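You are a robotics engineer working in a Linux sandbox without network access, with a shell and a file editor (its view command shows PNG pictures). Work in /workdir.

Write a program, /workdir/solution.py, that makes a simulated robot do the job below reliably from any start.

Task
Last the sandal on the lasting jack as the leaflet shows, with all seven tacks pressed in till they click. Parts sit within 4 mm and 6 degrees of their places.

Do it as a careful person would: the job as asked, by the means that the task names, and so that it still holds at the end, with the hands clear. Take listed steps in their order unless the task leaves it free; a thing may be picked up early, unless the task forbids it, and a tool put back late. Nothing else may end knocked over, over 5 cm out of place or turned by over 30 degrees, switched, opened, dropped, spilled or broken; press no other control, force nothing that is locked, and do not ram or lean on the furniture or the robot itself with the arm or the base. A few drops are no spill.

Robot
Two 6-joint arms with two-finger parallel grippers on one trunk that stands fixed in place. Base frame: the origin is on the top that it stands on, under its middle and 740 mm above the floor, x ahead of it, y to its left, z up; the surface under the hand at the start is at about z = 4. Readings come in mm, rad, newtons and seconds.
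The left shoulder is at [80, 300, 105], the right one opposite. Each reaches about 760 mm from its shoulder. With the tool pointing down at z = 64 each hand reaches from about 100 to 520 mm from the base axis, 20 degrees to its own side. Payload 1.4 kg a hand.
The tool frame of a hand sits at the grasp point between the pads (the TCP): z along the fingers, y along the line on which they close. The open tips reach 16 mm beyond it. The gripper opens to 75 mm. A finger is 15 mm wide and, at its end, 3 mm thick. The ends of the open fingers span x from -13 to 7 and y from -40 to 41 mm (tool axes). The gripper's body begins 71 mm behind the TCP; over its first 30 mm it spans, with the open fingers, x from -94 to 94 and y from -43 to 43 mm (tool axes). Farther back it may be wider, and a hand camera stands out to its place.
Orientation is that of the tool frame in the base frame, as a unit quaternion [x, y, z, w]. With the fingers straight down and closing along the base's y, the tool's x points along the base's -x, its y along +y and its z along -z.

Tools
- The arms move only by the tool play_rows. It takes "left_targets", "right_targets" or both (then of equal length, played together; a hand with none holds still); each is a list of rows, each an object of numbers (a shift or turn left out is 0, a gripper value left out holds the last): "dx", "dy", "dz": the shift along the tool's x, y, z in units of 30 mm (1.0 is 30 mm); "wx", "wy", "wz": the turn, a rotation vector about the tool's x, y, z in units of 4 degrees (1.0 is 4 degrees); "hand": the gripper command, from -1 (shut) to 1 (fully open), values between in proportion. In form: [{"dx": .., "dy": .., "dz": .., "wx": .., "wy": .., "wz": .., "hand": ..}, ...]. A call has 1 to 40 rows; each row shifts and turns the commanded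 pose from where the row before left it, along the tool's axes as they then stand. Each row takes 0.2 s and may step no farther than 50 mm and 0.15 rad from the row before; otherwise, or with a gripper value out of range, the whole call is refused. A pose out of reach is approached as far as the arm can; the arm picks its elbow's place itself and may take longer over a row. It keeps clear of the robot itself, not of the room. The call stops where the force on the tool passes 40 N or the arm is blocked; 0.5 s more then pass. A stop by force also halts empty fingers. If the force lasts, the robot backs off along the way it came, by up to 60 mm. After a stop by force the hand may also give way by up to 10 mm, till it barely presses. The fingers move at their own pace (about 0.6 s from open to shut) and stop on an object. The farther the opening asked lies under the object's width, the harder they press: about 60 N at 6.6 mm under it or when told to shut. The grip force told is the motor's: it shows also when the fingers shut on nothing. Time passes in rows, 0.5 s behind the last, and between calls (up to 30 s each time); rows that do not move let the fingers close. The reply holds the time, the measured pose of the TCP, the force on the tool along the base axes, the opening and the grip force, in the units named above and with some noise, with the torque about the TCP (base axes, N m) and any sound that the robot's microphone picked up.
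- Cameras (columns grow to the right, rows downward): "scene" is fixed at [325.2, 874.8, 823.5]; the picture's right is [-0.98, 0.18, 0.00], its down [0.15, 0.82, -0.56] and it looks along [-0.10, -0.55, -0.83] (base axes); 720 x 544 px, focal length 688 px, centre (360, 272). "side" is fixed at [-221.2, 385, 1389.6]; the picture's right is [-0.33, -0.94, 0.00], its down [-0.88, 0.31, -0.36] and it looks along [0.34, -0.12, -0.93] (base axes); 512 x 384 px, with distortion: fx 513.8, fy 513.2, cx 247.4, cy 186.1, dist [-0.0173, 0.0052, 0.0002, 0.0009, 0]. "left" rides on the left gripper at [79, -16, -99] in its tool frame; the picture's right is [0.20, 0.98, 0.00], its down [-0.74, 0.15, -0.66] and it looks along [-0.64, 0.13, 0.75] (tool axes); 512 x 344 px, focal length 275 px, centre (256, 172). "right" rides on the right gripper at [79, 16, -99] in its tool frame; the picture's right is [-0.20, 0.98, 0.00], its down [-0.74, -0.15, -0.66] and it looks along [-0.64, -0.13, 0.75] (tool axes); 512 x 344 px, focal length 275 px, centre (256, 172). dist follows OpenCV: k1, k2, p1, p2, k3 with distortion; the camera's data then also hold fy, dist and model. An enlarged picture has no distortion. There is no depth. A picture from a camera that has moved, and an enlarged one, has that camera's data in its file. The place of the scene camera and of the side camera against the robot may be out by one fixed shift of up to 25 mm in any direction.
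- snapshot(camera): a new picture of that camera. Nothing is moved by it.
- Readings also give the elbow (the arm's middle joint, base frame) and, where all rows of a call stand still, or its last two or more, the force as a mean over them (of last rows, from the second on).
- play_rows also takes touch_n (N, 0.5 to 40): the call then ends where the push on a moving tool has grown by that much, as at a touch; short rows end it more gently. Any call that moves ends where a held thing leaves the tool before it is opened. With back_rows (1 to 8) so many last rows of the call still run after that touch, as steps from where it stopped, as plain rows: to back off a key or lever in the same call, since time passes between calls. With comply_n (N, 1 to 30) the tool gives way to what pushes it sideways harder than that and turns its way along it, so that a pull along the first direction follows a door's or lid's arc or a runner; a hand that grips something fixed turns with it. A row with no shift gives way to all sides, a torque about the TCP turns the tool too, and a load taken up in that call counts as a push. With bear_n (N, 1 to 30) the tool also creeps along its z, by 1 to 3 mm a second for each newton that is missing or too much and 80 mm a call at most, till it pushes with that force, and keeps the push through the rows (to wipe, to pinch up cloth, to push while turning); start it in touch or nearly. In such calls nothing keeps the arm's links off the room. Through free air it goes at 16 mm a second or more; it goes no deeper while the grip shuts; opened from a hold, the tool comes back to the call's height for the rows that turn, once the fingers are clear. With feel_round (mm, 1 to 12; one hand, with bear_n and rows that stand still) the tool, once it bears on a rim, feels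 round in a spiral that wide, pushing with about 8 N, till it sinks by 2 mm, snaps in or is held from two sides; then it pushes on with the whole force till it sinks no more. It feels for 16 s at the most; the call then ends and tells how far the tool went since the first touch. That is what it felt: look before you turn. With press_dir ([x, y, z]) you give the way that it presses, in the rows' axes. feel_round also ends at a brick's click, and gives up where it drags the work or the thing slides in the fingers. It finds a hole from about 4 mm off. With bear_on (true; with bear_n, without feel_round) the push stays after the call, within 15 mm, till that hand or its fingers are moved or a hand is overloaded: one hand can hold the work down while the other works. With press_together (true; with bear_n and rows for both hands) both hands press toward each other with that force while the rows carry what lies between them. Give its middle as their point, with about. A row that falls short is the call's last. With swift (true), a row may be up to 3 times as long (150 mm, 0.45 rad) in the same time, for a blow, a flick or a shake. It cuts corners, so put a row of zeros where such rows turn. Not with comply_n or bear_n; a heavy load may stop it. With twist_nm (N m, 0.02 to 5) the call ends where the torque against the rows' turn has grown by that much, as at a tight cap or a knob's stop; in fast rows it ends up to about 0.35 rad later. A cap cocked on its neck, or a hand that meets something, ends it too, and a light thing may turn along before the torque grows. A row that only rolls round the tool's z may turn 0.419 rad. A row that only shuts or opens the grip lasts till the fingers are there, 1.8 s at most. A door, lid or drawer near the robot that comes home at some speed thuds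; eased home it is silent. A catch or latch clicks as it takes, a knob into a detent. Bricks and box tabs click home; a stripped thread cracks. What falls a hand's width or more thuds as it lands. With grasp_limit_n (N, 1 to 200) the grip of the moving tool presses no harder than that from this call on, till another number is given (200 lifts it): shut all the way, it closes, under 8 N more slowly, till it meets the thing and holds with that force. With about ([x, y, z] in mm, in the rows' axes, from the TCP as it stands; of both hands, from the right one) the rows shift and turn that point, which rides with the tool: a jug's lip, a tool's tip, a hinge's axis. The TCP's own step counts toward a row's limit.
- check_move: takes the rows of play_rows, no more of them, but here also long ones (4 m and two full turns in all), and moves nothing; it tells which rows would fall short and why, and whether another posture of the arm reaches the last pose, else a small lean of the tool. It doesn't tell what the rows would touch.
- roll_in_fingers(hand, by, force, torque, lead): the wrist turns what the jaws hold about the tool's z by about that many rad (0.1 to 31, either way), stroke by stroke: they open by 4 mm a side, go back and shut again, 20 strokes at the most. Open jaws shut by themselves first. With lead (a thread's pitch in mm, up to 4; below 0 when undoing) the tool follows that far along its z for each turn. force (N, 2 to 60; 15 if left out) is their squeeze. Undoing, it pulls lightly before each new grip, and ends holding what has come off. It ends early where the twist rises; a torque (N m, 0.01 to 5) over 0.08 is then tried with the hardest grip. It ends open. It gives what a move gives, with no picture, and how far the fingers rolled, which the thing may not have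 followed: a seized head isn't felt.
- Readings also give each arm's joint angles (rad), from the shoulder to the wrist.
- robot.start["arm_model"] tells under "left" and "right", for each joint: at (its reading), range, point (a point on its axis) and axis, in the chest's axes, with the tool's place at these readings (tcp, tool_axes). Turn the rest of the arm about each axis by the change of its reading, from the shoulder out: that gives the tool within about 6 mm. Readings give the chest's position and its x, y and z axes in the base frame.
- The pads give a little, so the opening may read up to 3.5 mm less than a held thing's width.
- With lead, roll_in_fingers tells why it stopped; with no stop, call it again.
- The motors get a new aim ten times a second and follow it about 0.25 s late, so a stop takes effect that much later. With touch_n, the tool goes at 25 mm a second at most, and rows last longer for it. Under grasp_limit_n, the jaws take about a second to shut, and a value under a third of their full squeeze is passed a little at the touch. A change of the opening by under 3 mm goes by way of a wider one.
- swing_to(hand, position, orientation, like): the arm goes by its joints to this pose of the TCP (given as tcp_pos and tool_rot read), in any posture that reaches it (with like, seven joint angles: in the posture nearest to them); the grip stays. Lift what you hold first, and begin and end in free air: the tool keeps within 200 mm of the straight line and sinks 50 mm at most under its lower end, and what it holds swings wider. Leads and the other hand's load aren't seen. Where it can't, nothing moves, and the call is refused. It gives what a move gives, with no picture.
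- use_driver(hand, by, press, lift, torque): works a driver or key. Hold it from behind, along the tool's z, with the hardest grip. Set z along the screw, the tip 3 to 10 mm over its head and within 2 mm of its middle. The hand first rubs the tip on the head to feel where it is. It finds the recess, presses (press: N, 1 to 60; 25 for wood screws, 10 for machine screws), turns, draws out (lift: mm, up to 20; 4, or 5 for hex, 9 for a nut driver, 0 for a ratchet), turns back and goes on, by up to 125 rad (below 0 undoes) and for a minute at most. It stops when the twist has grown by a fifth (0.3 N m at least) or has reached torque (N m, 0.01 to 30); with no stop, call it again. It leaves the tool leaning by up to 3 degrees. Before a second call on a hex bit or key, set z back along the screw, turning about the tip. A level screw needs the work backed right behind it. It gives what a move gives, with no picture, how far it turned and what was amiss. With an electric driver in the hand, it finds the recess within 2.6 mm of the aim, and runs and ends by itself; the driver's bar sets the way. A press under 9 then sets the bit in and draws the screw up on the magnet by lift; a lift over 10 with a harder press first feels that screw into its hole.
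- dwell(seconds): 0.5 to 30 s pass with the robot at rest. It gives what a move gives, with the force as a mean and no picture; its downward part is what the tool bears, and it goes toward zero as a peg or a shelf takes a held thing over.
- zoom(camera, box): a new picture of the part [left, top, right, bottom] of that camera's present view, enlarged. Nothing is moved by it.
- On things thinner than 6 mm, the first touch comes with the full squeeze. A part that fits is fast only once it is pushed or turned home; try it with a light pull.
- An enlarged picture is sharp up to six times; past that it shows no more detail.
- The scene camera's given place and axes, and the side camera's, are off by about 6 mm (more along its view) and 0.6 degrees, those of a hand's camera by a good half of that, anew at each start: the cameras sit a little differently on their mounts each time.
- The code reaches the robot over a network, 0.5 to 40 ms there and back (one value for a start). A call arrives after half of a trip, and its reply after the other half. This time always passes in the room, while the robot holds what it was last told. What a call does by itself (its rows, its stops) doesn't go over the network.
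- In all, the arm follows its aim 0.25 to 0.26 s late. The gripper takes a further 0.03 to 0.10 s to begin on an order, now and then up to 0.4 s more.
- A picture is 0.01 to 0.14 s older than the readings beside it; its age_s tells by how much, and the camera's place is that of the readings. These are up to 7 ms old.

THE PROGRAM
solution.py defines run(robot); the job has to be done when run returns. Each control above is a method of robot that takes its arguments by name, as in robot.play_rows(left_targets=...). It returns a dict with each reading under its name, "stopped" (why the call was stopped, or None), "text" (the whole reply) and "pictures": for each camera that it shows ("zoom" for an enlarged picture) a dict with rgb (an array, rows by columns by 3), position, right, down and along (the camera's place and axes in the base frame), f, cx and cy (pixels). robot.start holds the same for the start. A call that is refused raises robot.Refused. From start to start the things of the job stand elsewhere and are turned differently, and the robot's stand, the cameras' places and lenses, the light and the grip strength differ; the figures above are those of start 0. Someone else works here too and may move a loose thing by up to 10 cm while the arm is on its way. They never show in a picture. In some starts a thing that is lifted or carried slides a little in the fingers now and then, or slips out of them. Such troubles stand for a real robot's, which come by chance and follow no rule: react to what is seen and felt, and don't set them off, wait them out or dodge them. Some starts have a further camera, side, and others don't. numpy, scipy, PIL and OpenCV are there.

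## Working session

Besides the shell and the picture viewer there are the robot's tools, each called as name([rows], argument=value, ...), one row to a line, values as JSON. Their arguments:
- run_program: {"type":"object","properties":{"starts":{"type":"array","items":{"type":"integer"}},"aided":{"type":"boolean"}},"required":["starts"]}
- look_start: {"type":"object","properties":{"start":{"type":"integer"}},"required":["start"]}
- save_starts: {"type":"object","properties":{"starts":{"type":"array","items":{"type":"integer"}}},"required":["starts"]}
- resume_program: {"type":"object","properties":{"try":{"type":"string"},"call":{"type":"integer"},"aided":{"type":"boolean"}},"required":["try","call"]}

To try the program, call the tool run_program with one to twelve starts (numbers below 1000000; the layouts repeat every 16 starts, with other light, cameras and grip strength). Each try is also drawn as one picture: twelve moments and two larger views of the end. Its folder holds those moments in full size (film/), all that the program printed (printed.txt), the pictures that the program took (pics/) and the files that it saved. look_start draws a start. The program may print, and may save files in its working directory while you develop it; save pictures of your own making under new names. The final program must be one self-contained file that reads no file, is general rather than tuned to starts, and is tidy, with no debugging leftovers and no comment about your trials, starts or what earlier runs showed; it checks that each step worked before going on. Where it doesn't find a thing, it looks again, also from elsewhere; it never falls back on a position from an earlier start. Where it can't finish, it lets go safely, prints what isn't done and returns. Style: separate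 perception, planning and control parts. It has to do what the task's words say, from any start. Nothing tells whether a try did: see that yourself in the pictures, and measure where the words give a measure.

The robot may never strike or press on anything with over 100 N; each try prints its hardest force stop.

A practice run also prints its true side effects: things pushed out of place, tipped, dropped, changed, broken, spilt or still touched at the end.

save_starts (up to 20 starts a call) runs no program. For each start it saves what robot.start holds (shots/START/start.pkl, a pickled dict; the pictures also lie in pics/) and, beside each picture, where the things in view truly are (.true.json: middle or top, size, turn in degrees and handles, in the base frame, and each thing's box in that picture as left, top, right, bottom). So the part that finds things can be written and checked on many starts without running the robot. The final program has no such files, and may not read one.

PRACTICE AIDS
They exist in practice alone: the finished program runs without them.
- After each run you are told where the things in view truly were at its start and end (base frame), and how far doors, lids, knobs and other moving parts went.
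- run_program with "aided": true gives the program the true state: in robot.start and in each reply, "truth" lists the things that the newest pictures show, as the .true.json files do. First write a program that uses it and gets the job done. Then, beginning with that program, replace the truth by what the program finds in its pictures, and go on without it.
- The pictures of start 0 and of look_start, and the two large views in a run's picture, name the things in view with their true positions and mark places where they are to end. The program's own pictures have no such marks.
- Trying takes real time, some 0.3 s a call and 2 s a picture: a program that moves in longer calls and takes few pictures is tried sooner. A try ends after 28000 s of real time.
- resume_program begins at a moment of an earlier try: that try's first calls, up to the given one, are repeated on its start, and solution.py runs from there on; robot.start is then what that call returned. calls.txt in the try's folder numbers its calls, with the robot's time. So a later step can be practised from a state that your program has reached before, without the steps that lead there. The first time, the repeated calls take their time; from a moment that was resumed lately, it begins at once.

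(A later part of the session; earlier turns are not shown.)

View /tmp/a.png

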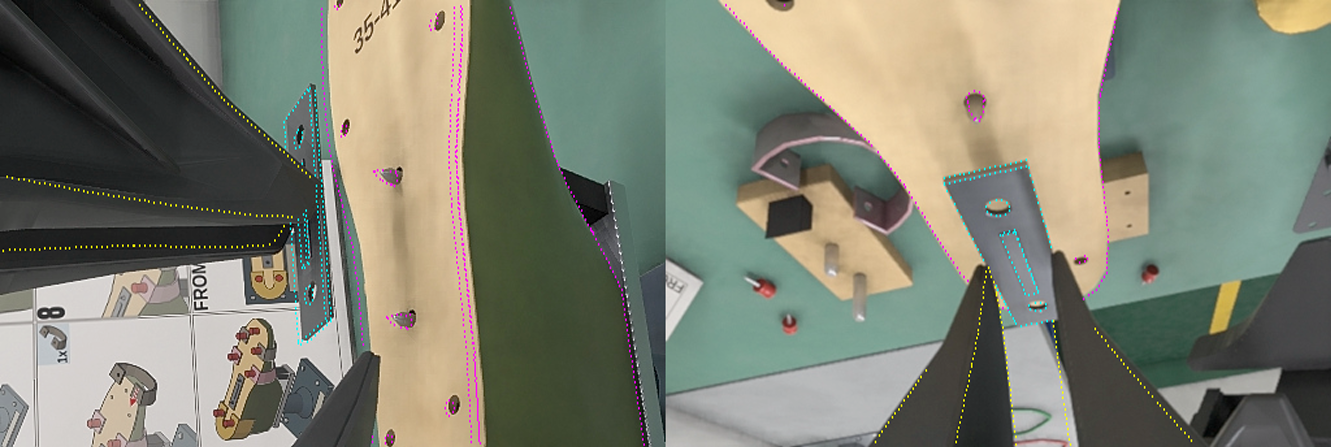

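```bash
cd /workdir; for n in 35; do echo "=== $n"; grep -h "STEP\|TROUBLE\|TEXT\|LAY\|ASIDE\|HAND\|verdict\|PICK\|LOST" runs/049_start$n/log.txt | sed 's/ cpu *[0-9]*|/|/; s/  */ /g; s/\([0-9]\.[0-9]\)[0-9]*/\1/g' | cut -c1-110 ; done
```

```text
=== 35
 36 59s| STEP last None 0
 47 120s| STEP last None 0
 47 120s| SET ASIDE tack
 47 120s| PICK tack right width 11.9 open 23.9 cost 0.6+0.2 [ 0.6 0.0 -0.7]
 57 161s| LAY tack [170.9 -57.7 5.9]
 65 174s| SET ASIDE tack
 66 190s| PICK tack left width 11.9 open 35.9 cost 0.4+2.0 [ 0.0 0. -1. ]
 77 202s| LAY tack [387.3 35.2 5.9]
 84 211s| STEP last None 0
 84 211s| PICK last left width 44.0 open 68.0 cost 0.0+2.2 [ 0.2 -0.1 -0.9]
 92 224s| HAND OVER last [402.1 -36.0 241.8]
 124 274s| verdict 0.4 0.8
 124 274s| STEP insole None 0
 124 274s| SET ASIDE shank
 125 280s| PICK shank right width 16.0 open 40.0 cost 0.0+1.3 [ 0.6 0.0 -0.7]
 138 298s| LAY shank [472.2 34.8 1.5]
 139 301s| TEXT ['stopped in row 9 (right hand): the held thing left the tool; the commanded pose is now the m
 139 301s| TROUBLE the right arm was stopped: stopped in row 9 (right hand): the held thing left the tool; the
 139 301s| LOST shank
 143 309s| STEP insole None 1
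 159 356s| STEP insole None 1
 159 356s| PICK insole left width 52.7 open 75.0 cost 0.0+0.4 [ 0.0 -0.7 -0.7 ]
 194 395s| verdict (0.1, 0.1) (0.4, 0.4)
 194 395s| STEP shank None 0
 195 400s| PICK shank right width 16.0 open 40.0 cost 0.0+0.3 [ 0.1 0.6 -0.7]
 231 434s| verdict (1.0, 0.1) (0.9, 0.4)
 231 434s| STEP vamp strap None 0
 231 434s| verdict [162.5 62.4]
 232 441s| PICK vamp strap right width 1.8 open 25.8 cost 0.4+0.0 [-0.0 0. -1. ]
 240 452s| LAY vamp strap [ 499.5 -263.0 44. ]
 249 467s| PICK vamp strap right width 24.0 open 48.0 cost 0.0+0.4 [ 0.4 0.6 -0.6]
 277 499s| verdict [56.2 1.4]
 277 499s| STEP vamp strap None 1
 277 499s| verdict [56.2 1.4]
 277 499s| verdict [56.2 1.4]
 311 534s| verdict [0.6 1.4]
 311 534s| STEP vamp strap (140, -27) 0
 314 541s| PICK tack left width 11.9 open 35.9 cost 0.3+0.9 [ 0.3 -0.0 -0.9]
 337 570s| TROUBLE the place for the tack is not where it was
 343 581s| STEP vamp strap (140, -27) 1
 369 610s| TEXT ['heard: snap']
 374 614s| verdict [-0.3 0.3 -0.2] True
 374 614s| STEP vamp strap (140, 27) 0
 375 621s| PICK tack left width 11.9 open 35.9 cost 0.2+1.0 [ 0.3 -0.5 -0.7]
 404 661s| TEXT ['heard: snap']
 409 664s| verdict [ 0.2 -0.3 3.2] True
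 409 664s| STEP vamp strap (140, 27) 1
 422 694s| verdict [ 0.6 -0.7 -0.1] True
 422 694s| STEP toe band None 0
 422 694s| verdict [88.5 53.9]
 423 701s| PICK toe band right width 22.0 open 34.0 cost 1.4+0.1 [-0.1 0.5 -0.8]
 432 712s| LAY toe band [ 478.5 -182.6 32.7]
 442 731s| PICK toe band right width 22.0 open 46.0 cost 0.0+0.0 [ 0.2 -0.1 -0.9]
 469 767s| verdict [26.6 1.1]
 469 767s| STEP toe band None 1
 469 767s| verdict [26.6 1.1]
 469 767s| verdict [26.6 1.1]
 500 809s| verdict [1.1 0.5]
 500 809s| STEP toe band (185, -24) 0
 501 815s| PICK tack left width 11.9 open 35.9 cost 0.2+2.0 [-0.0 0. -1. ]
 657 976s| TROUBLE the tack does not go in
 668 996s| STEP shank None 1
 668 996s| SET ASIDE tack
 668 996s| LAY tack [159.7 97.4 5.9]
 683 1018s| PICK shank left width 16.0 open 40.0 cost 0.4+0.6 [-0.0 -0.6 -0.7]
 685 1024s| PICK shank left width 16.0 open 40.0 cost 0.9+0.4 [-0.0 -0.4 -0.9]
 691 1036s| TROUBLE the shank is not where it was
 695 1041s| STEP shank None 2
 726 1108s| STEP shank None 2
 726 1108s| PICK shank right width 16.0 open 40.0 cost 0.3+2.0 [ 0. 0.6 -0.7]
 732 1128s| TROUBLE the shank is not where it was
 736 1136s| STEP shank None 3
 736 1136s| PICK shank right width 16.0 open 40.0 cost 0.2+0.1 [ 0.0 0.4 -0.9 ]
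 745 1149s| TROUBLE the shank is not where it was
 749 1155s| STEP shank None 4
 773 1221s| STEP shank None 4
 773 1221s| PICK shank right width 16.0 open 23.0 cost 2.1+1.1 [-0.1 0.4 -0.9 ]
 779 1235s| TROUBLE the shank is not where it was
 783 1241s| STEP shank None 5
 783 1241s| PICK shank right width 16.0 open 40.0 cost 0.3+2.0 [-0.0 0.6 -0.7]
 789 1255s| TROUBLE the shank is not where it was
 793 1262s| STEP shank None 6
 793 1262s| PICK shank right width 16.0 open 40.0 cost 0.0+0.3 [ 0. 0.6 -0.7]
 818 1289s| verdict (0.4, 0.4) (0.5, 0.6)
 818 1289s| STEP toe band (185, -24) 1
 819 1298s| PICK tack left width 11.9 open 35.9 cost 0.3+2.0 [-0.0 0.0 -1. ]
 836 1322s| TROUBLE the tack is not held as it should be
 840 1332s| STEP toe band (185, -24) 2
 842 1335s| PICK tack left width 11.9 open 23.9 cost 1.1+2.0 [-0. -0. -1.]
 973 1470s| TROUBLE the tack does not go in
 975 1473s| LAY tack [158.7 -59.1 5.9]
 990 1500s| STEP toe band (185, -24) 3
 991 1506s| PICK tack right width 11.9 open 35.9 cost 0.1+1.2 [ 0.4 0.3 -0.8]
1021 1546s| TEXT ['heard: snap']
1026 1550s| verdict [ 0.4 -0.1 1.9] True
1026 1550s| STEP toe band (185, -24) 4
1041 1583s| verdict [0.8 0.1 1.2] True
1041 1583s| STEP toe band (185, 24) 0
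1042 1591s| PICK tack left width 26.0 open 50.0 cost 0.2+2.6 [ 0.1 -0.4 -0.9]
1051 1604s| LAY tack [521.6 261.6 5.9]
1059 1620s| PICK tack left width 11.9 open 35.9 cost 0.3+0.9 [ 0.1 0.3 -0.9]
1136 1717s| TEXT ['heard: snap', 'stopped in row 4 (left hand): the arm was blocked; the commanded pose is now
1141 1721s| verdict [-12. -1.7 -4.7] True
1141 1721s| STEP toe band (185, 24) 1
1142 1734s| PICK tack left width 11.9 open 35.9 cost 0.4+1.7 [ 0.2 -0.5 -0.7]
1148 1745s| TROUBLE the tack is not where it was
1152 1752s| STEP toe band (185, 24) 2
1191 1872s| STEP toe band (185, 24) 2
1192 1883s| PICK tack left width 26.0 open 50.0 cost 0.4+2.6 [ 0.0 -0.0 -1. ]
1203 1896s| LAY tack [521.6 261.6 5.9]
1212 1909s| PICK tack left width 11.9 open 35.9 cost 0.5+0.9 [ 0.1 0.3 -0.9]
1233 1945s| TROUBLE the left hand is held up
1235 1946s| LAY tack [521.9 263.4 5.9]
1247 1969s| STEP toe band (185, 24) 3
1247 1969s| PICK tack left width 11.9 open 35.9 cost 0.1+0.4 [ 0.1 -0.5 -0.8]
1263 1997s| TROUBLE the left hand is held up
1265 1999s| LAY tack [521.9 263.4 5.9]
1278 2024s| STEP toe band (185, 24) 4
1278 2024s| PICK tack left width 11.9 open 35.9 cost 0.3+0.4 [ 0.0 -0.5 -0.8]
1295 2056s| TROUBLE the left hand is held up
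1297 2057s| LAY tack [160.0 1.4 13.9]
1309 2089s| TROUBLE the tack is lost
1313 2097s| STEP toe band (185, 24) 5
1345 2188s| STEP toe band (185, 24) 5
1346 2197s| PICK tack right width 11.9 open 35.9 cost 1.0+0.9 [-0.0 -0.3 -0.9]
1363 2231s| TROUBLE the right hand is held up
1370 2242s| STEP toe band (185, 24) 6
1381 2264s| TROUBLE the right hand is held up
1383 2266s| LAY tack [400.6 22.6 5.9]
1395 2289s| STEP toe band (185, 24) 7
1395 2289s| PICK tack right width 11.9 open 35.9 cost 0.5+0.9 [-0.1 0.2 -0.9]
1414 2326s| TROUBLE the right hand is held up
1416 2328s| LAY tack [400.6 22.6 5.9]
1418 2337s| TEXT ['stopped in row 17 (right hand): the force on the tool passed its limit at 42 N (the reading
1418 2337s| TROUBLE the right arm was stopped: stopped in row 17 (right hand): the force on the tool passed it
1419 2337s| LAY tack [400.6 22.6 5.9]
1430 2352s| TROUBLE the tack is lost
1434 2359s| STEP toe band (185, 24) 8
1455 2413s| STEP toe band (185, 24) 8
1457 2419s| PICK tack left width 26.0 open 50.0 cost 0.1+2.6 [-0.0 -0.0 -1. ]
1471 2434s| LAY tack [521.6 261.6 5.9]
1480 2448s| PICK tack left width 11.9 open 23.9 cost 1.0+0.9 [ 0.1 0.2 -0.9]
1503 2486s| TROUBLE the left hand is held up
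1514 2500s| STEP shank None 7
1514 2500s| SET ASIDE tack
1514 2500s| LAY tack [521.9 263.4 5.9]
1522 2515s| PICK shank left width 16.0 open 40.0 cost 0.0+0.3 [-0.0 -0.6 -0.7]
1555 2550s| verdict (0.9, 0.2) (0.9, 0.7)
1555 2550s| STEP toe band (185, 24) 9
1556 2559s| PICK tack left width 11.9 open 35.9 cost 0.2+0.4 [ 0.0 -0.5 -0.8]
1573 2592s| TROUBLE the left hand is held up
1580 2605s| STEP toe band (185, 24) 10
1589 2623s| TROUBLE the left hand is held up
1591 2625s| LAY tack [484.3 23.7 5.9]
1603 2646s| STEP toe band (185, 24) 11
1603 2646s| PICK tack left width 11.9 open 23.9 cost 0.7+0.4 [-0.1 -0.5 -0.8]
1663 2712s| TROUBLE the left arm cannot reach that far
1665 2716s| LAY tack [521.6 263.3 5.9]
```

```bash
cd /workdir; cat > seg <<'E'
#!/bin/bash
# seg RUN from to [exclude]
cat /workdir/runs/$1/log.txt | awk -v a=$2 -v b=$3 '$1>=a && $1<=b' | sed 's/ *[0-9]*s cpu *[0-9]*|/|/; s/  */ /g; s/\[ /[/g; s/ \]/]/g; s/\([0-9]\.[0-9][0-9]\)[0-9]*/\1/g; s/\.0\([] ,]\)/\1/g; s/\.\([] ]\)/\1/g' | grep -v "${4:-settle\|touch \|CHECKPOINT}" | cut -c1-${W:-170}
E
chmod +x seg; ./seg 049_start35 495 600
```

```text
 495| measured 2 0.60 0.59 | 0.87 1.23 base [-0.5 -0.3 -0.3] [0 0.5 0.4] held [-0.1 0 0.3] [-0.8 0.1 0.3] [-0.8, -1.1, 0.4]
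 495| measured 2 0.60 0.60 | 0.87 1.23 base [-0.4 -0.3 -0.3] [0 0.5 0.3] held [-0.1 0 0.3] [-0.8 0 0.2] [-0.8, -1.2, 0.4]
 495| lined up [[0.3, 0.1, 0.1], [0.6, 0.1, 0.1]]
 500| inspected 0.65 1.16 | 0.94 0.80 [186.1 0.3 4.4] [0.6 -0.3 0.1]
 500| inspected 0.65 1.17 | 0.94 0.80 [186.1 0.3 4.4] [0.6 -0.4 0.1]
 500| inspected 0.65 1.16 | 0.94 0.80 [186.1 0.3 4.4] [0.6 -0.4 0.1]
 500| inspected 0.66 1.16 | 0.94 0.80 [186.1 0.3 4.4] [0.6 -0.3 0.1]
 500| verdict [1.1 0.5]
 500| TRUE last(278 -28 103 -90/0) inso(279 -27 137 -90/0) shan(278 -1 140 -90/0) stra(279 -55 114 -90/1) band(279 -101 122 -90/1) tack(251 -55 139 -1/0) tack(305 -55 139
 500| STEP toe band (185, -24) 0
 500| tack costs [None, None, 3.5, None, 2.7]
 501| PICK tack left width 11.9 open 35.9 cost 0.28+2.01 [-0.01 0 -1]
 503| refit tack 0.9 1 [2.3 -1.3 0.4] [0.5 0.8 2.5] [-0.1 -0 -0.5]
 505| refit tack 0.87 2 [-0.1 -0.4 0.2] [0.2 0.4 -0] [-0.1 -0.2 -1.1]
 511| shut tack 10.3 51.6 for 11.9 [-0.9 -0.2 -0.2] [0.8 0.1 -0.3]
 513| in hand tack 0.56 0.89 [-0.9 -0.7 0.4] [-0 -0 -0]
 514| watch 8 0.7 [[0.9, -0.4, 0.3]] own 1.16
 517| measured 2 0.61 1.10 | 0.91 1.66 base [1.1 0.6 1.1] [0.2 -1.4 0.3] held [-0.2 0.5 0.8] [-0.5 -0.9 2.2] [1, -0.4, -0.9]
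 517| inspected 0.66 0.99 | 0.88 0.94 [184.8 -0.1 4.3] [-0 -0.3 -0.4]
 517| inspected 0.66 0.99 | 0.88 0.94 [184.9 -0.1 4.3] [0 -0.4 -0.4]
 517| tab offset [-0.3 -0.1 0]
 523| measured 4 0.70 2.00 | 0.85 3.17 base [0.4 -0.9 -0.8] [-0.4 0.2 -0.4] held [0.7 -0.2 -1.3] [-2.8 -0.1 -0.3] [0.2, -1.2, -1.5]
 523| lined up [[-1.2, 0.1, -0.9]]
 527| measured 4 0.69 2.06 | 0.86 3.19 base [-0.1 -0.4 -0.1] [-0.1 0.1 -0.1] held [-0 -0 -0] [-2.7 -0 0.1] [-0.1, -1.3, -1.4]
 527| lined up [[0.1, 0.5, 0.8]]
 528| short [[-0.1, 1.7, 0.6]] [0.4 0.2 0.4] [-1 -1.3 0.1]
 532| pressed 4 [-0.6 0.4 5.9] 3.9 [0.4 1.1 5.1] False
 533| pressed 6.5 [-0.8 0 3.1] 6.7 [0.3 0.5 8.6] False
 543| watch 10 0.6 [[0.9, -0.4, 0.3], [0.8, -0.5, 0.2]] own 1.16
 547| measured 3 0.67 1.92 | 0.85 2.34 base [0.2 -0.3 0.2] [-0.1 -0 -0.6] held [-0.1 -0 -0] [0.7 1.3 -0.2] [1.6, -2.4, -1.5]
 547| lined up [[0.6, 0.2, 0.8]]
 551| measured 5 0.68 3.04 | 0.87 3.86 base [-0 -0.3 0.1] [-0 -0 -0] held [-0.1 -0 0] [4.9 0.4 -0.2] [1.2, -2.4, -1.3]
 551| lined up [[0.3, -0, 0.9]]
 552| short [[-0.8, 0.2, 0.5]] [-0.2 0.2 0.2] [0.2 2 3.1]
 554| pressed 4 [-0.7 -0.4 5.9] 4.5 [0.1 0.2 3.4] False
 555| pressed 6.5 [-0.8 0.4 3.2] 7.1 [-0.7 1.8 6.8] False
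 564| watch 13 0.66 [[0.6, -0.7, 0.4], [0.9, -0.5, 0.2]] own 1.18
 570| measured 3 0.66 1.52 | 0.85 2.15 base [0.1 0.8 0.1] [-0 -0.2 0.3] held [-0.1 -0.7 0.5] [1.3 -0.6 -2.4] [0.6, -2.3, -1.5]
 570| lined up [[0.9, -1.4, -0.7]]
 576| measured 5 0.67 2.62 | 0.86 3.65 base [0.2 -0.2 -0.1] [-0 0.1 -0] held [-0 0.3 -0.2] [3.5 0.5 1.2] [0.4, -2.3, -1.6]
 576| lined up [[-0.8, 0.7, 0.6]]
 584| measured 5 0.66 2.64 | 0.86 3.70 base [-0.3 0.6 0.4] [-0 -0 -0] held [-0.1 0.1 0.1] [-0.9 0.1 0.2] [1, -2.1, -1.2]
 584| lined up [[0.6, -0.3, 0.7]]
 588| short [[-1.3, 0.6, 0.4]] [0.2 0.1 0.4] [-1 0.3 1.7]
 592| pressed 4 [-0 1.3 5.7] 4.3 [-0.3 0.9 4.3] False
 593| pressed 6.5 [-0.1 1.2 3.1] 7 [-0.8 -0.3 9.4] False
```

```bash
cd /workdir; for n in 34 38 35 44 45; do echo == $n; grep -h "pressed\|PICK tack\|pushed" runs/049_start$n/log.txt | sed 's/ *[0-9]*s cpu *[0-9]*|/|/; s/  */ /g; s/\[ /[/g; s/ \]/]/g' | python -c "
import sys,re
cur=''
for l in sys.stdin:
    if 'PICK' in l:
        if '>' in cur: print(cur[:230])
        cur=l.split('|')[0]+' '+l.split()[3][0]+' '+l.split('cost')[1].split()[0]+': '
    elif 'pressed' in l:
        m=re.match(r'.*pressed (\S+) \[(.*?)\] (\S+) \[(.*?)\] (\w+)',l); z=float(m[2].split()[2]); b=float(m[3])
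        cur+=('> ' if m[1]=='4' else '')+'%.1f+%.1f(%.0f)%s '%(z,b,float(m[4].split()[2]),'!' if m[5]=='True' else '')
    else: cur+='P'+('!' if 'True' in l else '')
print(cur[:230])
"; done
```

```text
== 34
 274 l 0.16+0.45: > 8.3+3.0(3) 4.5+4.6(9) > 10.7+3.2(7) 10.3+4.4(8) > 10.6+3.3(7) 10.1+5.0(10) > 10.6+3.4(7) 9.8+5.2(10) > 10.7+3.5(8) 9.9+5.3(10) > 10.7+3.5(8) 9.8+5.3(11) 
 510 l 0.55+0.45: > 6.0+2.5(5) 3.9+3.7(6) -2.8+5.2(11)! 
 544 l 0.31+0.90: > 6.7+3.9(4) 4.1+6.3(9) > 6.9+3.8(4) 3.3+6.0(6) > 6.3+3.7(6) 2.2+5.9(8) -2.5+7.6(12)! 
 720 r 0.89+0.90: > 5.7+1.6(3) 1.1+3.1(8) -5.0+4.1(8)! 
 795 l 0.19+0.90: > 5.3+4.0(4) 2.6+6.1(7) > 5.6+4.2(5) 2.3+6.8(8) > 5.6+3.9(4) 2.7+6.0(6) > 12.0+4.5(6) 10.7+6.8(9) > 5.5+4.1(3) 2.2+6.7(9) > 5.8+4.2(5) 2.8+6.6(7) > 6.3+4.0(5) 2.9+6.6(10) > 6.3+3.8(5) 2.6+6.3(8) > 12.4+4.5(4) 11.
1183 l 0.20+1.25: > 5.3+1.9(4) 1.6+3.3(8) 0.5+4.8(12) PP!
1246 l 0.95+0.90: > 5.2+3.1(6) 2.8+4.9(8) -2.0+6.3(11) PP!
1324 l 0.20+1.02: > 4.7+2.6(4) 1.3+4.9(7) -3.7+5.8(12)! 
== 38
 350 l 0.25+1.61: > 6.1+3.4(5) 3.2+6.1(7) > 6.8+3.7(3) 3.2+6.4(7) > 5.6+3.6(5) 3.2+6.4(7) > 6.2+3.6(3) 3.3+6.3(5) > 10.4+4.0(5) 9.2+6.1(7) > 10.2+3.4(6) 8.9+5.6(8) > 5.4+2.7(3) 3.0+5.1(6) -4.1+6.1(8)! 
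 547 r 0.52+2.01: > 7.0+2.4(3) 4.8+4.4(8) > 7.0+2.0(5) 4.3+3.8(7) -1.6+5.1(10)! 
 692 l 0.53+0.45: > 5.6+2.8(4) 3.0+4.5(6) -4.0+5.9(7)! 
 747 r 0.40+0.90: > 6.3+1.4(6) 3.5+3.0(9) -1.9+4.0(10)! 
 836 l 0.26+1.25: > 5.7+1.4(3) 2.0+2.7(8) -3.9+3.8(11)! 
 904 l 0.66+0.90: > 5.4+1.4(5) 3.2+2.7(8) -2.7+3.5(8)! 
 959 l 0.20+1.02: > 5.4+2.2(4) 2.1+4.0(8) -2.8+5.4(10)! PPPPPPPPPPPP
== 35
 314 l 0.38+0.90: > 5.2+2.4(4) 2.0+4.8(7) -4.9+6.1(10)! 
 375 l 0.20+1.02: > 6.5+2.3(5) 0.8+3.6(7)! PPPP
 501 l 0.28+2.01: > 5.9+3.9(5) 3.1+6.7(9) > 5.9+4.5(3) 3.2+7.1(7) > 5.7+4.3(4) 3.1+7.0(9) > 6.7+3.7(5) 3.8+6.2(7) > 6.0+4.1(6) 3.1+6.8(8) > 10.5+4.8(5) 4.1+6.6(7) 
 842 l 1.17+2.01: > 5.7+4.1(1) 2.7+6.8(9) > 5.8+4.2(4) 2.4+7.0(8) > 5.6+4.1(4) 3.1+6.8(7) > 5.9+4.1(4) 3.3+6.7(5) > 6.7+3.8(3) 3.3+6.5(8) > 10.6+4.1(5) 9.9+5.8(8) 
 991 r 0.19+1.25: > 6.3+1.6(4) 3.1+3.1(8) -0.4+4.4(11)! PPPP
1059 l 0.31+0.90: > 6.0+4.0(2) 2.2+6.4(8) > 4.9+3.8(5) 2.9+6.3(8) > 4.9+3.2(4) 2.8+5.2(8) 0.6+-0.1(1)! 
1603 l 0.71+0.45: > 13.5+1.7(8) 12.6+2.8(8) 
== 44
 323 l 0.22+0.90: > 6.4+2.8(5) 0.9+4.9(8) -2.7+6.9(12)! 
 364 l 0.66+0.90: > 7.2+3.0(2) 2.3+5.3(8) -3.7+7.0(10)! 
 496 l 0.28+0.90: > 9.0+3.3(5) 3.4+5.4(6) > 7.3+3.2(4) 2.8+5.6(7) -4.2+7.1(10)! 
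 586 r 0.20+0.90: > 8.6+1.5(4) 2.9+2.7(7) -3.2+3.9(10)! 
 689 l 0.24+0.90: > 6.7+1.1(3) 2.9+2.6(6) -2.4+3.5(10)! 
1507 l 0.10+0.51: 
== 45
 348 l 0.52+0.90: > 5.6+2.1(5) 3.5+3.6(7) -3.7+4.9(9)! 
 414 r 0.23+0.90: > 5.2+1.8(4) 1.1+3.7(8) -4.5+5.1(11)! 
 504 l 0.93+2.14: > 5.8+2.8(4) 3.5+4.8(8) 1.4+6.5(10) PP!
 563 r 0.20+1.25: > 6.3+1.8(4) 3.4+3.3(8) -1.6+4.6(10)! 
 635 l 0.19+2.62: 
```

```bash
cd /workdir; grep "TRUE" runs/049_start35/log.txt | sed 's/ *[0-9]*s cpu *[0-9]*|/|/; s/last([^)]*) inso([^)]*)//' | awk '{k=$0; sub(/^ *[0-9]*/,"",k); if(k!=p) print; p=k}' | cut -c1-220; ./seg 049_start35 1130 1152; ./ov 049_start35 1133 1134 1140 1141 1144 1147 1148
```

```text
  47| TRUE 
 124| TRUE last(278 -28 103 -90/0)
 194| TRUE 
 231| TRUE  shan(278 -1 140 -91/0)
 277| TRUE  shan(278 -1 140 -91/0) stra(277 -111 114 -90/1)
 311| TRUE  shan(278 -1 140 -90/0) stra(279 -55 114 -90/1)
 374| TRUE  shan(278 -1 140 -91/0) stra(278 -55 114 -91/1) tack(250 -55 139 -1/0)
 409| TRUE  shan(278 -1 140 -91/0) stra(278 -55 114 -90/1) tack(250 -55 139 -1/0) tack(304 -55 142 -37/1)
 422| TRUE  shan(278 -1 140 -90/0) stra(279 -55 114 -90/1) tack(251 -55 139 -1/0) tack(305 -55 139 -36/0)
 469| TRUE  shan(278 -1 140 -90/0) stra(279 -55 114 -90/1) band(279 -127 122 -90/1) tack(251 -55 139 -1/0) tack(305 -55 139 -36/0)
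 500| TRUE  shan(278 -1 140 -90/0) stra(279 -55 114 -90/1) band(279 -101 122 -90/1) tack(251 -55 139 -1/0) tack(305 -55 139 -36/0)
 657| TRUE  shan(277 -1 140 -90/0) stra(278 -55 114 -90/1) band(276 -101 122 -90/1) tack(253 -100 145 31/1) tack(250 -55 139 -1/0) tack(304 -55 139 -36/0)
 691| TRUE  shan(277 -1 140 -91/0) stra(278 -55 114 -91/1) band(275 -101 122 -90/1) tack(250 -54 139 -2/0) tack(304 -55 139 -37/0)
 818| TRUE  shan(278 -1 140 -90/0) stra(278 -55 114 -91/1) band(276 -101 122 -90/1) tack(250 -55 139 -1/0) tack(304 -55 139 -37/0)
 973| TRUE  shan(278 -1 140 -91/1) stra(278 -55 114 -91/1) band(276 -100 122 -91/1) tack(251 -99 151 61/2) tack(250 -55 139 -1/1) tack(304 -55 140 -37/1)
1026| TRUE  shan(278 -1 140 -90/0) stra(278 -55 114 -90/1) band(277 -102 122 -96/1) tack(253 -100 141 104/0) tack(250 -55 139 -1/0) tack(304 -55 139 -36/0)
1041| TRUE  shan(278 -1 140 -91/0) stra(278 -55 114 -90/1) band(276 -102 122 -96/1) tack(253 -100 139 103/0) tack(250 -55 139 -1/0) tack(304 -55 139 -36/0)
1141| TRUE  shan(278 -2 140 -90/0) stra(279 -55 114 -90/1) band(277 -100 122 -90/1) tack(254 -100 139 105/0) tack(251 -55 139 -1/0) tack(305 -55 139 -36/0) tack(302 -100 139 34/0)
1233| TRUE  shan(278 -2 140 -90/0) stra(279 -55 114 -90/1) band(278 -100 122 -90/1) tack(306 -102 165 75/1) tack(254 -100 139 105/0) tack(251 -55 139 -1/0) tack(305 -55 139 -36/0) tack(302 -100 139 34/1)
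1263| TRUE  shan(279 -2 140 -89/1) stra(280 -55 114 -89/1) band(280 -100 122 -89/1) tack(297 -101 155 13/3) tack(256 -100 139 105/1) tack(253 -55 140 0/1) tack(307 -55 139 -35/1) tack(304 -100 139 35/1)
1295| TRUE  shan(279 -2 140 -89/1) stra(280 -55 114 -89/1) band(280 -100 122 -89/1) tack(298 -98 153 15/3) tack(256 -100 139 105/1) tack(253 -55 140 0/1) tack(307 -55 139 -35/1) tack(304 -100 139 35/2)
1309| TRUE  shan(279 -2 140 -89/1) stra(280 -55 114 -89/1) band(279 -100 122 -89/1) tack(256 -100 139 105/1) tack(253 -55 140 0/1) tack(307 -55 139 -35/1) tack(304 -100 139 34/2)
1363| TRUE  shan(279 -2 140 -89/1) stra(280 -55 114 -89/1) band(280 -100 122 -89/1) tack(307 -96 165 12/2) tack(256 -100 139 105/1) tack(253 -55 140 0/1) tack(307 -55 139 -35/1) tack(304 -100 139 34/2)
1381| TRUE  shan(279 -2 140 -89/1) stra(280 -55 114 -89/1) band(280 -100 122 -89/1) tack(305 -97 165 13/4) tack(256 -100 139 105/1) tack(253 -55 140 0/1) tack(307 -55 139 -35/1) tack(304 -100 139 33/2)
1414| TRUE  shan(279 -2 140 -89/1) stra(280 -55 114 -89/1) band(280 -100 122 -89/1) tack(306 -97 165 -56/3) tack(256 -100 139 105/1) tack(253 -55 140 0/1) tack(307 -55 139 -35/1) tack(304 -100 139 32/2)
1418| TRUE  shan(277 -1 140 -91/0) stra(277 -55 114 -90/1) band(275 -100 122 -93/1) tack(322 -74 141 -165/114) tack(252 -99 140 103/1) tack(250 -54 139 -1/0) tack(304 -55 140 -36/1) tack(300 -100 140 29/1)
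1430| TRUE  shan(279 -1 140 -89/0) stra(280 -55 114 -86/1) band(279 -100 122 -92/1) tack(256 -100 140 104/1) tack(252 -55 139 1/0) tack(306 -54 140 -35/1) tack(304 -100 140 30/1)
1503| TRUE  shan(279 -2 140 -89/1) stra(280 -56 114 -87/1) band(279 -101 122 -92/1) tack(256 -100 139 104/1) tack(306 -104 165 51/0) tack(253 -55 140 1/1) tack(307 -55 139 -35/1) tack(304 -100 139 32/1)
1555| TRUE  shan(278 -1 140 -90/0) stra(279 -56 114 -88/1) band(278 -101 122 -92/1) tack(255 -100 139 104/0) tack(251 -55 139 1/0) tack(306 -55 141 0/0) tack(303 -100 139 32/0)
1573| TRUE  shan(279 -1 140 -89/0) stra(280 -56 114 -87/1) band(279 -101 122 -91/1) tack(256 -100 140 104/1) tack(298 -102 156 -10/2) tack(253 -55 140 1/1) tack(307 -55 140 1/1) tack(304 -100 139 33/1)
1589| TRUE  shan(279 -1 140 -89/1) stra(280 -56 113 -87/1) band(279 -101 122 -91/1) tack(256 -100 140 104/1) tack(299 -97 153 78/2) tack(253 -56 140 1/1) tack(307 -55 140 1/1) tack(305 -100 139 33/4)
1663| TRUE  shan(279 -1 140 -89/0) stra(280 -56 114 -88/1) band(280 -100 122 -90/1) tack(256 -100 140 104/0) tack(303 -106 155 112/3) tack(253 -55 140 1/0) tack(307 -55 140 0/0) tack(304 -100 139 42/2)
1130| short [[1.7, -0.2, 5.3]] [0.3 0.6 -0.2] [-0.5 0.7 -0.1]
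1134| pressed 4 [0.3 -1.7 4.9] 3.2 [-0.3 0.3 4.4] False
1135| pressed 6.5 [-0.2 -1 2.8] 5.2 [0.3 -1 8.2] False
1136| TEXT ['heard: snap', 'stopped in row 4 (left hand): the arm was blocked; the commanded pose is now the measured one']
1136| pressed 9.5 [0.1 0.6 0.6] -0.1 [-0.2 -1.1 0.6] True
1141| inspected 0.57 2.21 | 0.89 0.46 [177.4 22.8 1.1] [0.1 1.2 -133]
1141| inspected 0.57 2.21 | 0.88 0.44 [177.4 22.8 1.1] [0.3 1 -132.6]
1141| inspected 0.57 2.23 | 0.97 0.44 [173 22.3 -0.5] [-2.2 2 -131.4]
1141| inspected 0.57 2.22 | 0.97 0.44 [173 22.3 -0.6] [-2.1 1.9 -130]
1141| verdict [-12 -1.7 -4.7] True
1141| TRUE last(278 -28 103 -90/0) inso(279 -27 137 -90/0) shan(278 -2 140 -90/0) stra(279 -55 114 -90/1) band(277 -100 122 -90/1) tack(254 -100 139 105/0) tack(251 -55 1
1141| STEP toe band (185, 24) 1
1141| tack costs [2.4, None, None, None]
1142| PICK tack left width 11.9 open 35.9 cost 0.44+1.72 [0.27 -0.55 -0.79]
1144| refit tack 0.36 0.41 [4.5 -1.9 -0.9] [-3.7 -3.3 -0.8] [0.1 -0.2 2.9]
1148| examined tack [305 -89 132] [303 -89 136] 0.29 0.16
1148| TROUBLE the tack is not where it was
1148| TRUE last(278 -28 103 -90/0) inso(279 -27 137 -90/0) shan(278 -2 140 -90/0) stra(279 -55 114 -90/1) band(277 -100 122 -90/1) tack(254 -100 139 105/0) tack(251 -55 1
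1152| audit 0.76 [-0.9 -0.4 3.1] [0.8 0.4 0.1] [-0.4 1.4 2.3] [0 0.5 -0.1]
1152| audit last 0.84 0.82 0 [0.3 -0.6 -4.5] [1.3 -1.3 -0.4]
1152| audit shank 0.82 1.46 0.63 [1.6 -0.5 -2] [0 -0.2 -0.1]
1152| STEP toe band (185, 24) 2
1152| blind spot [199 288 2] 0.94
['1140_i', '1141_i', '1144_refit']
```

View /tmp/a.png

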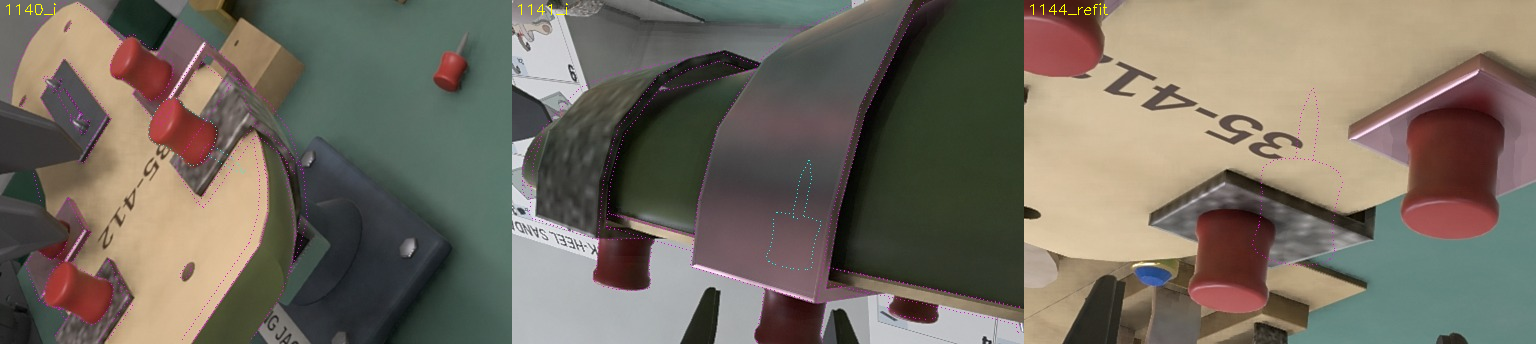

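```bash
cd /workdir; ./seg 049_start35 658 745 "settle\|touch \|CHECKP\|TRUE\|blind\|THING\|found" | head -50; ./seg 049_start35 1504 1514 "settle\|touch \|CHECKP\|TRUE"; ./ov 049_start35 0683 0685 0687 0728 0738 0741 0775
```

```text
 659| in hand tack 0.85 0.85 [-1 -0.1 0.7] [-0 -0 -0]
 664| audit 0.75 [0.1 -1.6 1.8] [1.7 -0.3 0.2] [1.2 1.1 1.2] [1.2 -0.1 -0.7]
 664| audit last 0.78 0.42 0 [-1.4 -1.4 -0.9] [-1.6 0.1 0.6]
 664| audit toe band 0.96 1.02 0.61 [-0.2 -1.4 -1.7] [-0.7 0.2 0.7]
 664| audit shank 0.79 1.48 0.47 [-1.6 -1.2 -3.1] [0.6 0.6 -0.3]
 668| examined shank [282 -2 140] [281 -1 137] 0.89 0.82
 668| STEP shank None 1
 668| SET ASIDE tack
 668| LAY tack [159.77 97.45 5.93]
 683| refit tack 0.87 1 [1.6 -1.4 -1.2] [-1.2 -1.4 -1.6] [0.4 0.8 -0.3]
 683| PICK shank left width 16 open 40 cost 0.44+0.62 [-0.02 -0.64 -0.77]
 685| refit shank 0.54 0.27 [6.2 -1.4 -0.2] [-1.3 -6.2 -0.2] [-0 -0 0.1]
 685| PICK shank left width 16 open 40 cost 0.95+0.42 [-0.02 -0.42 -0.91]
 687| refit shank 0.87 0.09 [0.7 0 -0.4] [0 -0.7 -0.4] [0 -0.1 -0.1]
 691| examined shank [288 -2 137] [278 -0 139] 0.64 0.5
 691| TROUBLE the shank is not where it was
 695| audit 0.8 [-2.6 -1.7 0.9] [-1.2 0.7 0.1] [-1.5 -0.6 2] [-0 0.6 -0.5]
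 695| audit last 0.96 0.29 0 [0.6 0.1 -1.2] [-0.4 -0.5 0.4]
 695| audit toe band 0.94 0.88 0.29 [0.9 0.2 -0.7] [-0 0.5 0.7]
 695| STEP shank None 2
 717| examined shank [138 -341 35] [83 -340 69] 0.18 0.23
 726| STEP shank None 2
 726| PICK shank right width 16 open 40 cost 0.37+2.02 [0 0.64 -0.77]
 728| refit shank 0.51 0.13 [6 -0.8 0.7] [-0.7 -6 0.8] [-0.1 -0.1 0.1]
 732| examined shank [280 -0 137] [281 -1 138] 0.92 0.81
 732| TROUBLE the shank is not where it was
 736| audit 0.75 [2.2 0.7 -1.1] [0.2 -0.5 -0.1] [0.8 0.2 0.9] [0.2 0.1 -0.7]
 736| audit last 0.86 0.62 0 [-0.8 -0.7 0.3] [-0.6 0.7 0.2]
 736| audit toe band 0.95 1.22 0.5 [-0.4 -1 -1.5] [0.1 0.6 0.8]
 736| STEP shank None 3
 736| PICK shank right width 16 open 40 cost 0.28+0.12 [0.03 0.43 -0.9]
 738| refit shank 0.95 0.59 [0.9 1.4 -1.6] [-1.4 0.9 -1.6] [-1 0.9 0]
 740| refit shank 0 0 [0 0 0] [0 -0 0] [-0 -0 -0]
 745| examined shank [282 1 136] [281 9 115] 0.64 0.4
 745| TROUBLE the shank is not where it was
1505| in hand tack 0.52 0.4 [-2.1 0.9 -4.7] [0 -0 -0]
1510| audit 0.77 [0.9 2.9 1.3] [0.7 0.3 -1.9] [0 -1.8 1.1] [0.6 0.6 0.6]
1510| audit last 0.72 0.43 0 [1.1 -0.5 0.3] [-0.3 0 0.4]
1510| audit shank 0.81 1.65 0.54 [-0.2 1.4 -3.1] [-1.9 0.1 0.4]
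1514| examined shank [281 -1 139] [282 -0 137] 0.85 0.82
1514| STEP shank None 7
1514| SET ASIDE tack
1514| LAY tack [521.97 263.46 5.93]
['0683_refit', '0685_refit', '0687_refit', '0728_refit', '0738_refit', '0775_refit']
```

View /tmp/a.png

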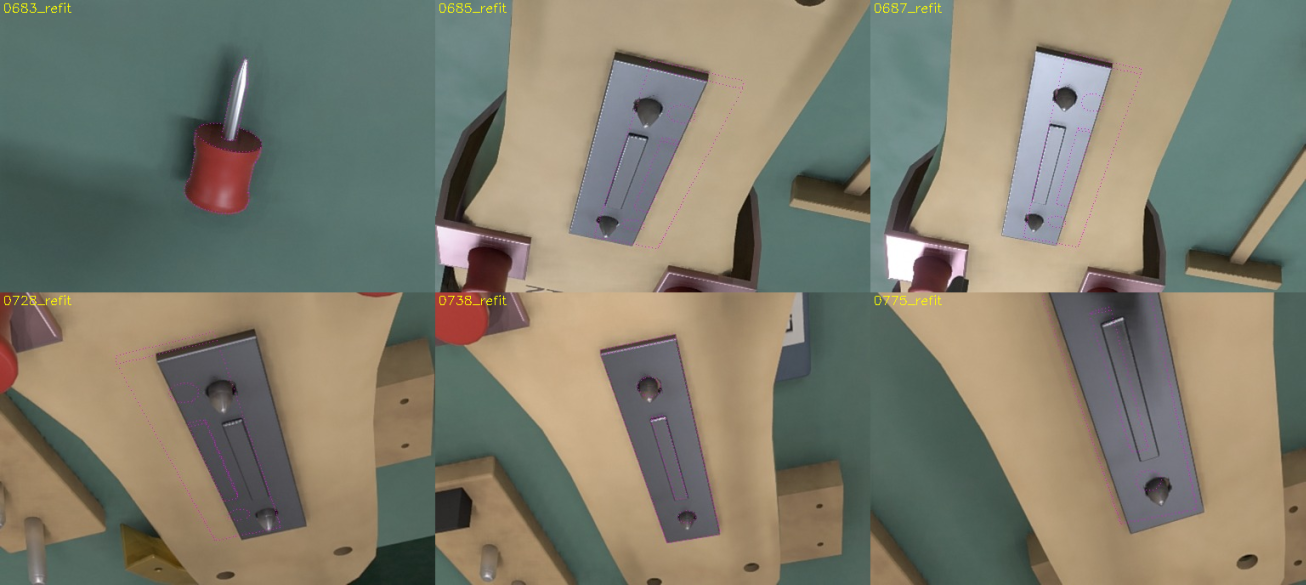

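```bash
cd /workdir; for n in 44; do echo "=== $n"; grep -h "STEP\|TROUBLE\|TEXT\|LAY\|ASIDE\|HAND\|PICK\|LOST" runs/049_start$n/log.txt | sed 's/ *[0-9]*s cpu *[0-9]*|/|/; s/  */ /g; s/\([0-9]\.[0-9]\)[0-9]*/\1/g; s/ open [0-9.]*//; s/width/w/' | cut -c1-90 | awk '$1+0>40' | head -120; done
```

```text
=== 44
 60| STEP last None 0
 60| SET ASIDE shank
 60| PICK shank right w 16.0 cost 0.0+0.1 [ 0.4 -0.1 -0.9]
 73| LAY shank [380.6 32.7 1.5]
 83| SET ASIDE tack
 83| PICK tack right w 11.9 cost 0.1+0.9 [-0.1 0.2 -0.9]
 91| LAY tack [152.7 -0.0 5.9]
 99| SET ASIDE tack
 99| PICK tack right w 11.9 cost 0.2+0.2 [-0.3 0.5 -0.7]
 111| LAY tack [465.6 56.5 5.9]
 119| STEP last None 0
 120| PICK last left w 39.2 cost 1.7+2.6 [ 0.2 -0.1 -0.9]
 130| HAND OVER last [373.0 49.9 395.4]
 174| STEP insole None 0
 175| PICK insole right w 53.3 cost 0.0+0.2 [ 0.0 0.5 -0.8]
 225| STEP shank None 0
 226| PICK shank left w 16.0 cost 0.0+0.4 [-0.2 -0.3 -0.9]
 255| STEP vamp strap None 0
 256| PICK vamp strap left w 2.9 cost 0.0+0.6 [ 0.1 -0.3 -0.9]
 266| HAND OVER vamp strap [272.0 -63.6 242.9]
 294| STEP vamp strap None 1
 320| STEP vamp strap (140, -27) 0
 323| PICK tack left w 11.9 cost 0.2+0.9 [ 0.0 0.3 -0.9]
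 358| TEXT ['heard: snap']
 363| STEP vamp strap (140, 27) 0
 364| PICK tack left w 11.9 cost 0.6+0.9 [-0.3 -0.0 -0.9]
 395| TEXT ['heard: snap']
 400| STEP toe band None 0
 401| PICK toe band left w 22.0 cost 0.0+0.0 [ 0.2 -0.2 -0.9]
 411| LAY toe band [120.6 104.6 32.7]
 420| PICK toe band right w 22.0 cost 0.0+0.0 [ 0.0 0.3 -0.9]
 448| STEP toe band None 1
 474| STEP toe band (185, -24) 0
 475| PICK tack right w 11.9 cost 0.2+0.2 [ 0.3 0.5 -0.7]
 483| LAY tack [153.5 71.9 5.9]
 496| PICK tack left w 11.9 cost 0.2+0.9 [-0.1 -0.3 -0.9]
 562| TEXT ['heard: snap']
 567| STEP toe band (185, 24) 0
 568| PICK tack left w 11.9 cost 0.1+0.2 [ 0.5 0.4 -0.7]
 576| LAY tack [393.0 19.7 5.9]
 586| PICK tack right w 11.9 cost 0.2+0.9 [-0.1 0.3 -0.9]
 623| TEXT ['heard: snap']
 628| STEP heel piece None 0
 629| PICK heel piece left w 58.5 cost 0.9+0.0 [-0.1 -0.1 -0.9]
 662| STEP heel piece (34, -16) 0
 663| PICK tack right w 11.9 cost 0.1+0.2 [ 0.6 0.1 -0.7]
 674| LAY tack [153.5 71.9 5.9]
 689| PICK tack left w 11.9 cost 0.2+0.9 [-0.1 -0.2 -0.9]
 722| TEXT ['heard: snap']
 727| STEP heel piece (34, 16) 0
 728| PICK tack left w 26.0 cost 0.8+8.2 [ 0.3 -0.1 -0.9]
 734| TROUBLE the tack is not where it was
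 738| STEP heel piece (34, 16) 1
 738| PICK tack left w 2.6 cost 0.4+2.9 [ 0.7 -0.0 -0.7]
 746| SET ASIDE tack
 746| LAY tack [152.2 -0.9 12.1]
 753| PICK tack left w 11.9 cost 0.1+0.5 [-0.0 -0.0 -1. ]
 761| SET ASIDE tack
 761| LAY tack [152.2 -1. 12.2 ]
 768| PICK tack left w 11.9 cost 0.1+0.5 [ 0. -0.0 -1. ]
 778| SET ASIDE tack
 778| LAY tack [152.2 -1. 12.2]
 785| PICK tack left w 11.9 cost 0.0+0.5 [ 0. -0.0 -1. ]
 794| TROUBLE no hold on the tack suits its place
 795| LAY tack [152.2 -1.0 12.2]
 806| STEP heel piece (34, 16) 2
 806| PICK tack left w 11.9 cost 0.0+0.5 [ 0. -0.0 -1. ]
 814| SET ASIDE tack
 814| LAY tack [152.2 -1.0 12.2]
 821| PICK tack left w 11.9 cost 0.1+0.5 [ 0. -0.0 -1. ]
 832| SET ASIDE tack
 832| LAY tack [152.2 -1. 12.2]
 839| PICK tack left w 11.9 cost 0.1+0.5 [ 0. -0.0 -1. ]
 847| SET ASIDE tack
 847| LAY tack [152.2 -1.0 12.2]
 854| PICK tack left w 11.9 cost 0.1+0.5 [-0. -0.0 -1. ]
 864| TROUBLE no hold on the tack suits its place
 865| LAY tack [152.2 -1.0 12.2]
 876| STEP heel piece (34, 16) 3
 876| PICK tack left w 11.9 cost 0.0+0.5 [-0. -0.0 -1. ]
 888| SET ASIDE tack
 888| LAY tack [152.2 -1.0 12.2]
 895| PICK tack left w 11.9 cost 0.1+0.5 [-0. -0.0 -1. ]
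 906| SET ASIDE tack
 906| LAY tack [152.2 -1.0 12.2]
 913| PICK tack left w 11.9 cost 0.0+0.5 [-0. -0.0 -1. ]
 923| SET ASIDE tack
 923| LAY tack [152.2 -1.0 12.2]
 930| PICK tack left w 11.9 cost 0.1+0.5 [-0. -0.0 -1. ]
 939| TROUBLE no hold on the tack suits its place
 940| LAY tack [152.2 -1.0 12.2]
 951| STEP heel piece (34, 16) 4
 951| PICK tack left w 11.9 cost 0.1+0.5 [-0. -0.0 -1. ]
 960| SET ASIDE tack
 960| LAY tack [152.3 -1. 12.2]
 968| PICK tack left w 11.9 cost 0.1+0.5 [ 0.0 -0.0 -1. ]
 978| SET ASIDE tack
 978| LAY tack [152.2 -1. 12.2 ]
 985| PICK tack left w 11.9 cost 0.0+0.5 [ 0.0 -0.0 -1. ]
 994| SET ASIDE tack
 994| LAY tack [152.2 -1. 12.2]
1001| PICK tack left w 11.9 cost 0.1+0.5 [ 0.0 -0.0 -1. ]
1011| TROUBLE no hold on the tack suits its place
1012| LAY tack [152.2 -1. 12.2]
1023| STEP heel piece (34, 16) 5
1023| PICK tack left w 11.9 cost 0.1+0.5 [ 0.0 -0.0 -1. ]
1032| SET ASIDE tack
1032| LAY tack [152.2 -1.0 12.2]
1039| PICK tack left w 11.9 cost 0.1+0.5 [ 0.0 -0.0 -1. ]
1048| SET ASIDE tack
1048| LAY tack [152.2 -1. 12.2 ]
1055| PICK tack left w 11.9 cost 0.0+0.5 [ 0.0 -0.0 -1. ]
1065| SET ASIDE tack
1065| LAY tack [152.2 -1. 12.2]
1072| PICK tack left w 11.9 cost 0.1+0.5 [ 0.0 -0.0 -1. ]
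1080| TROUBLE no hold on the tack suits its place
1081| LAY tack [152.2 -1.0 12.2]
1092| STEP heel piece (34, 16) 6
1092| PICK tack left w 11.9 cost 0.0+0.5 [ 0. -0.0 -1. ]
1101| SET ASIDE tack
```

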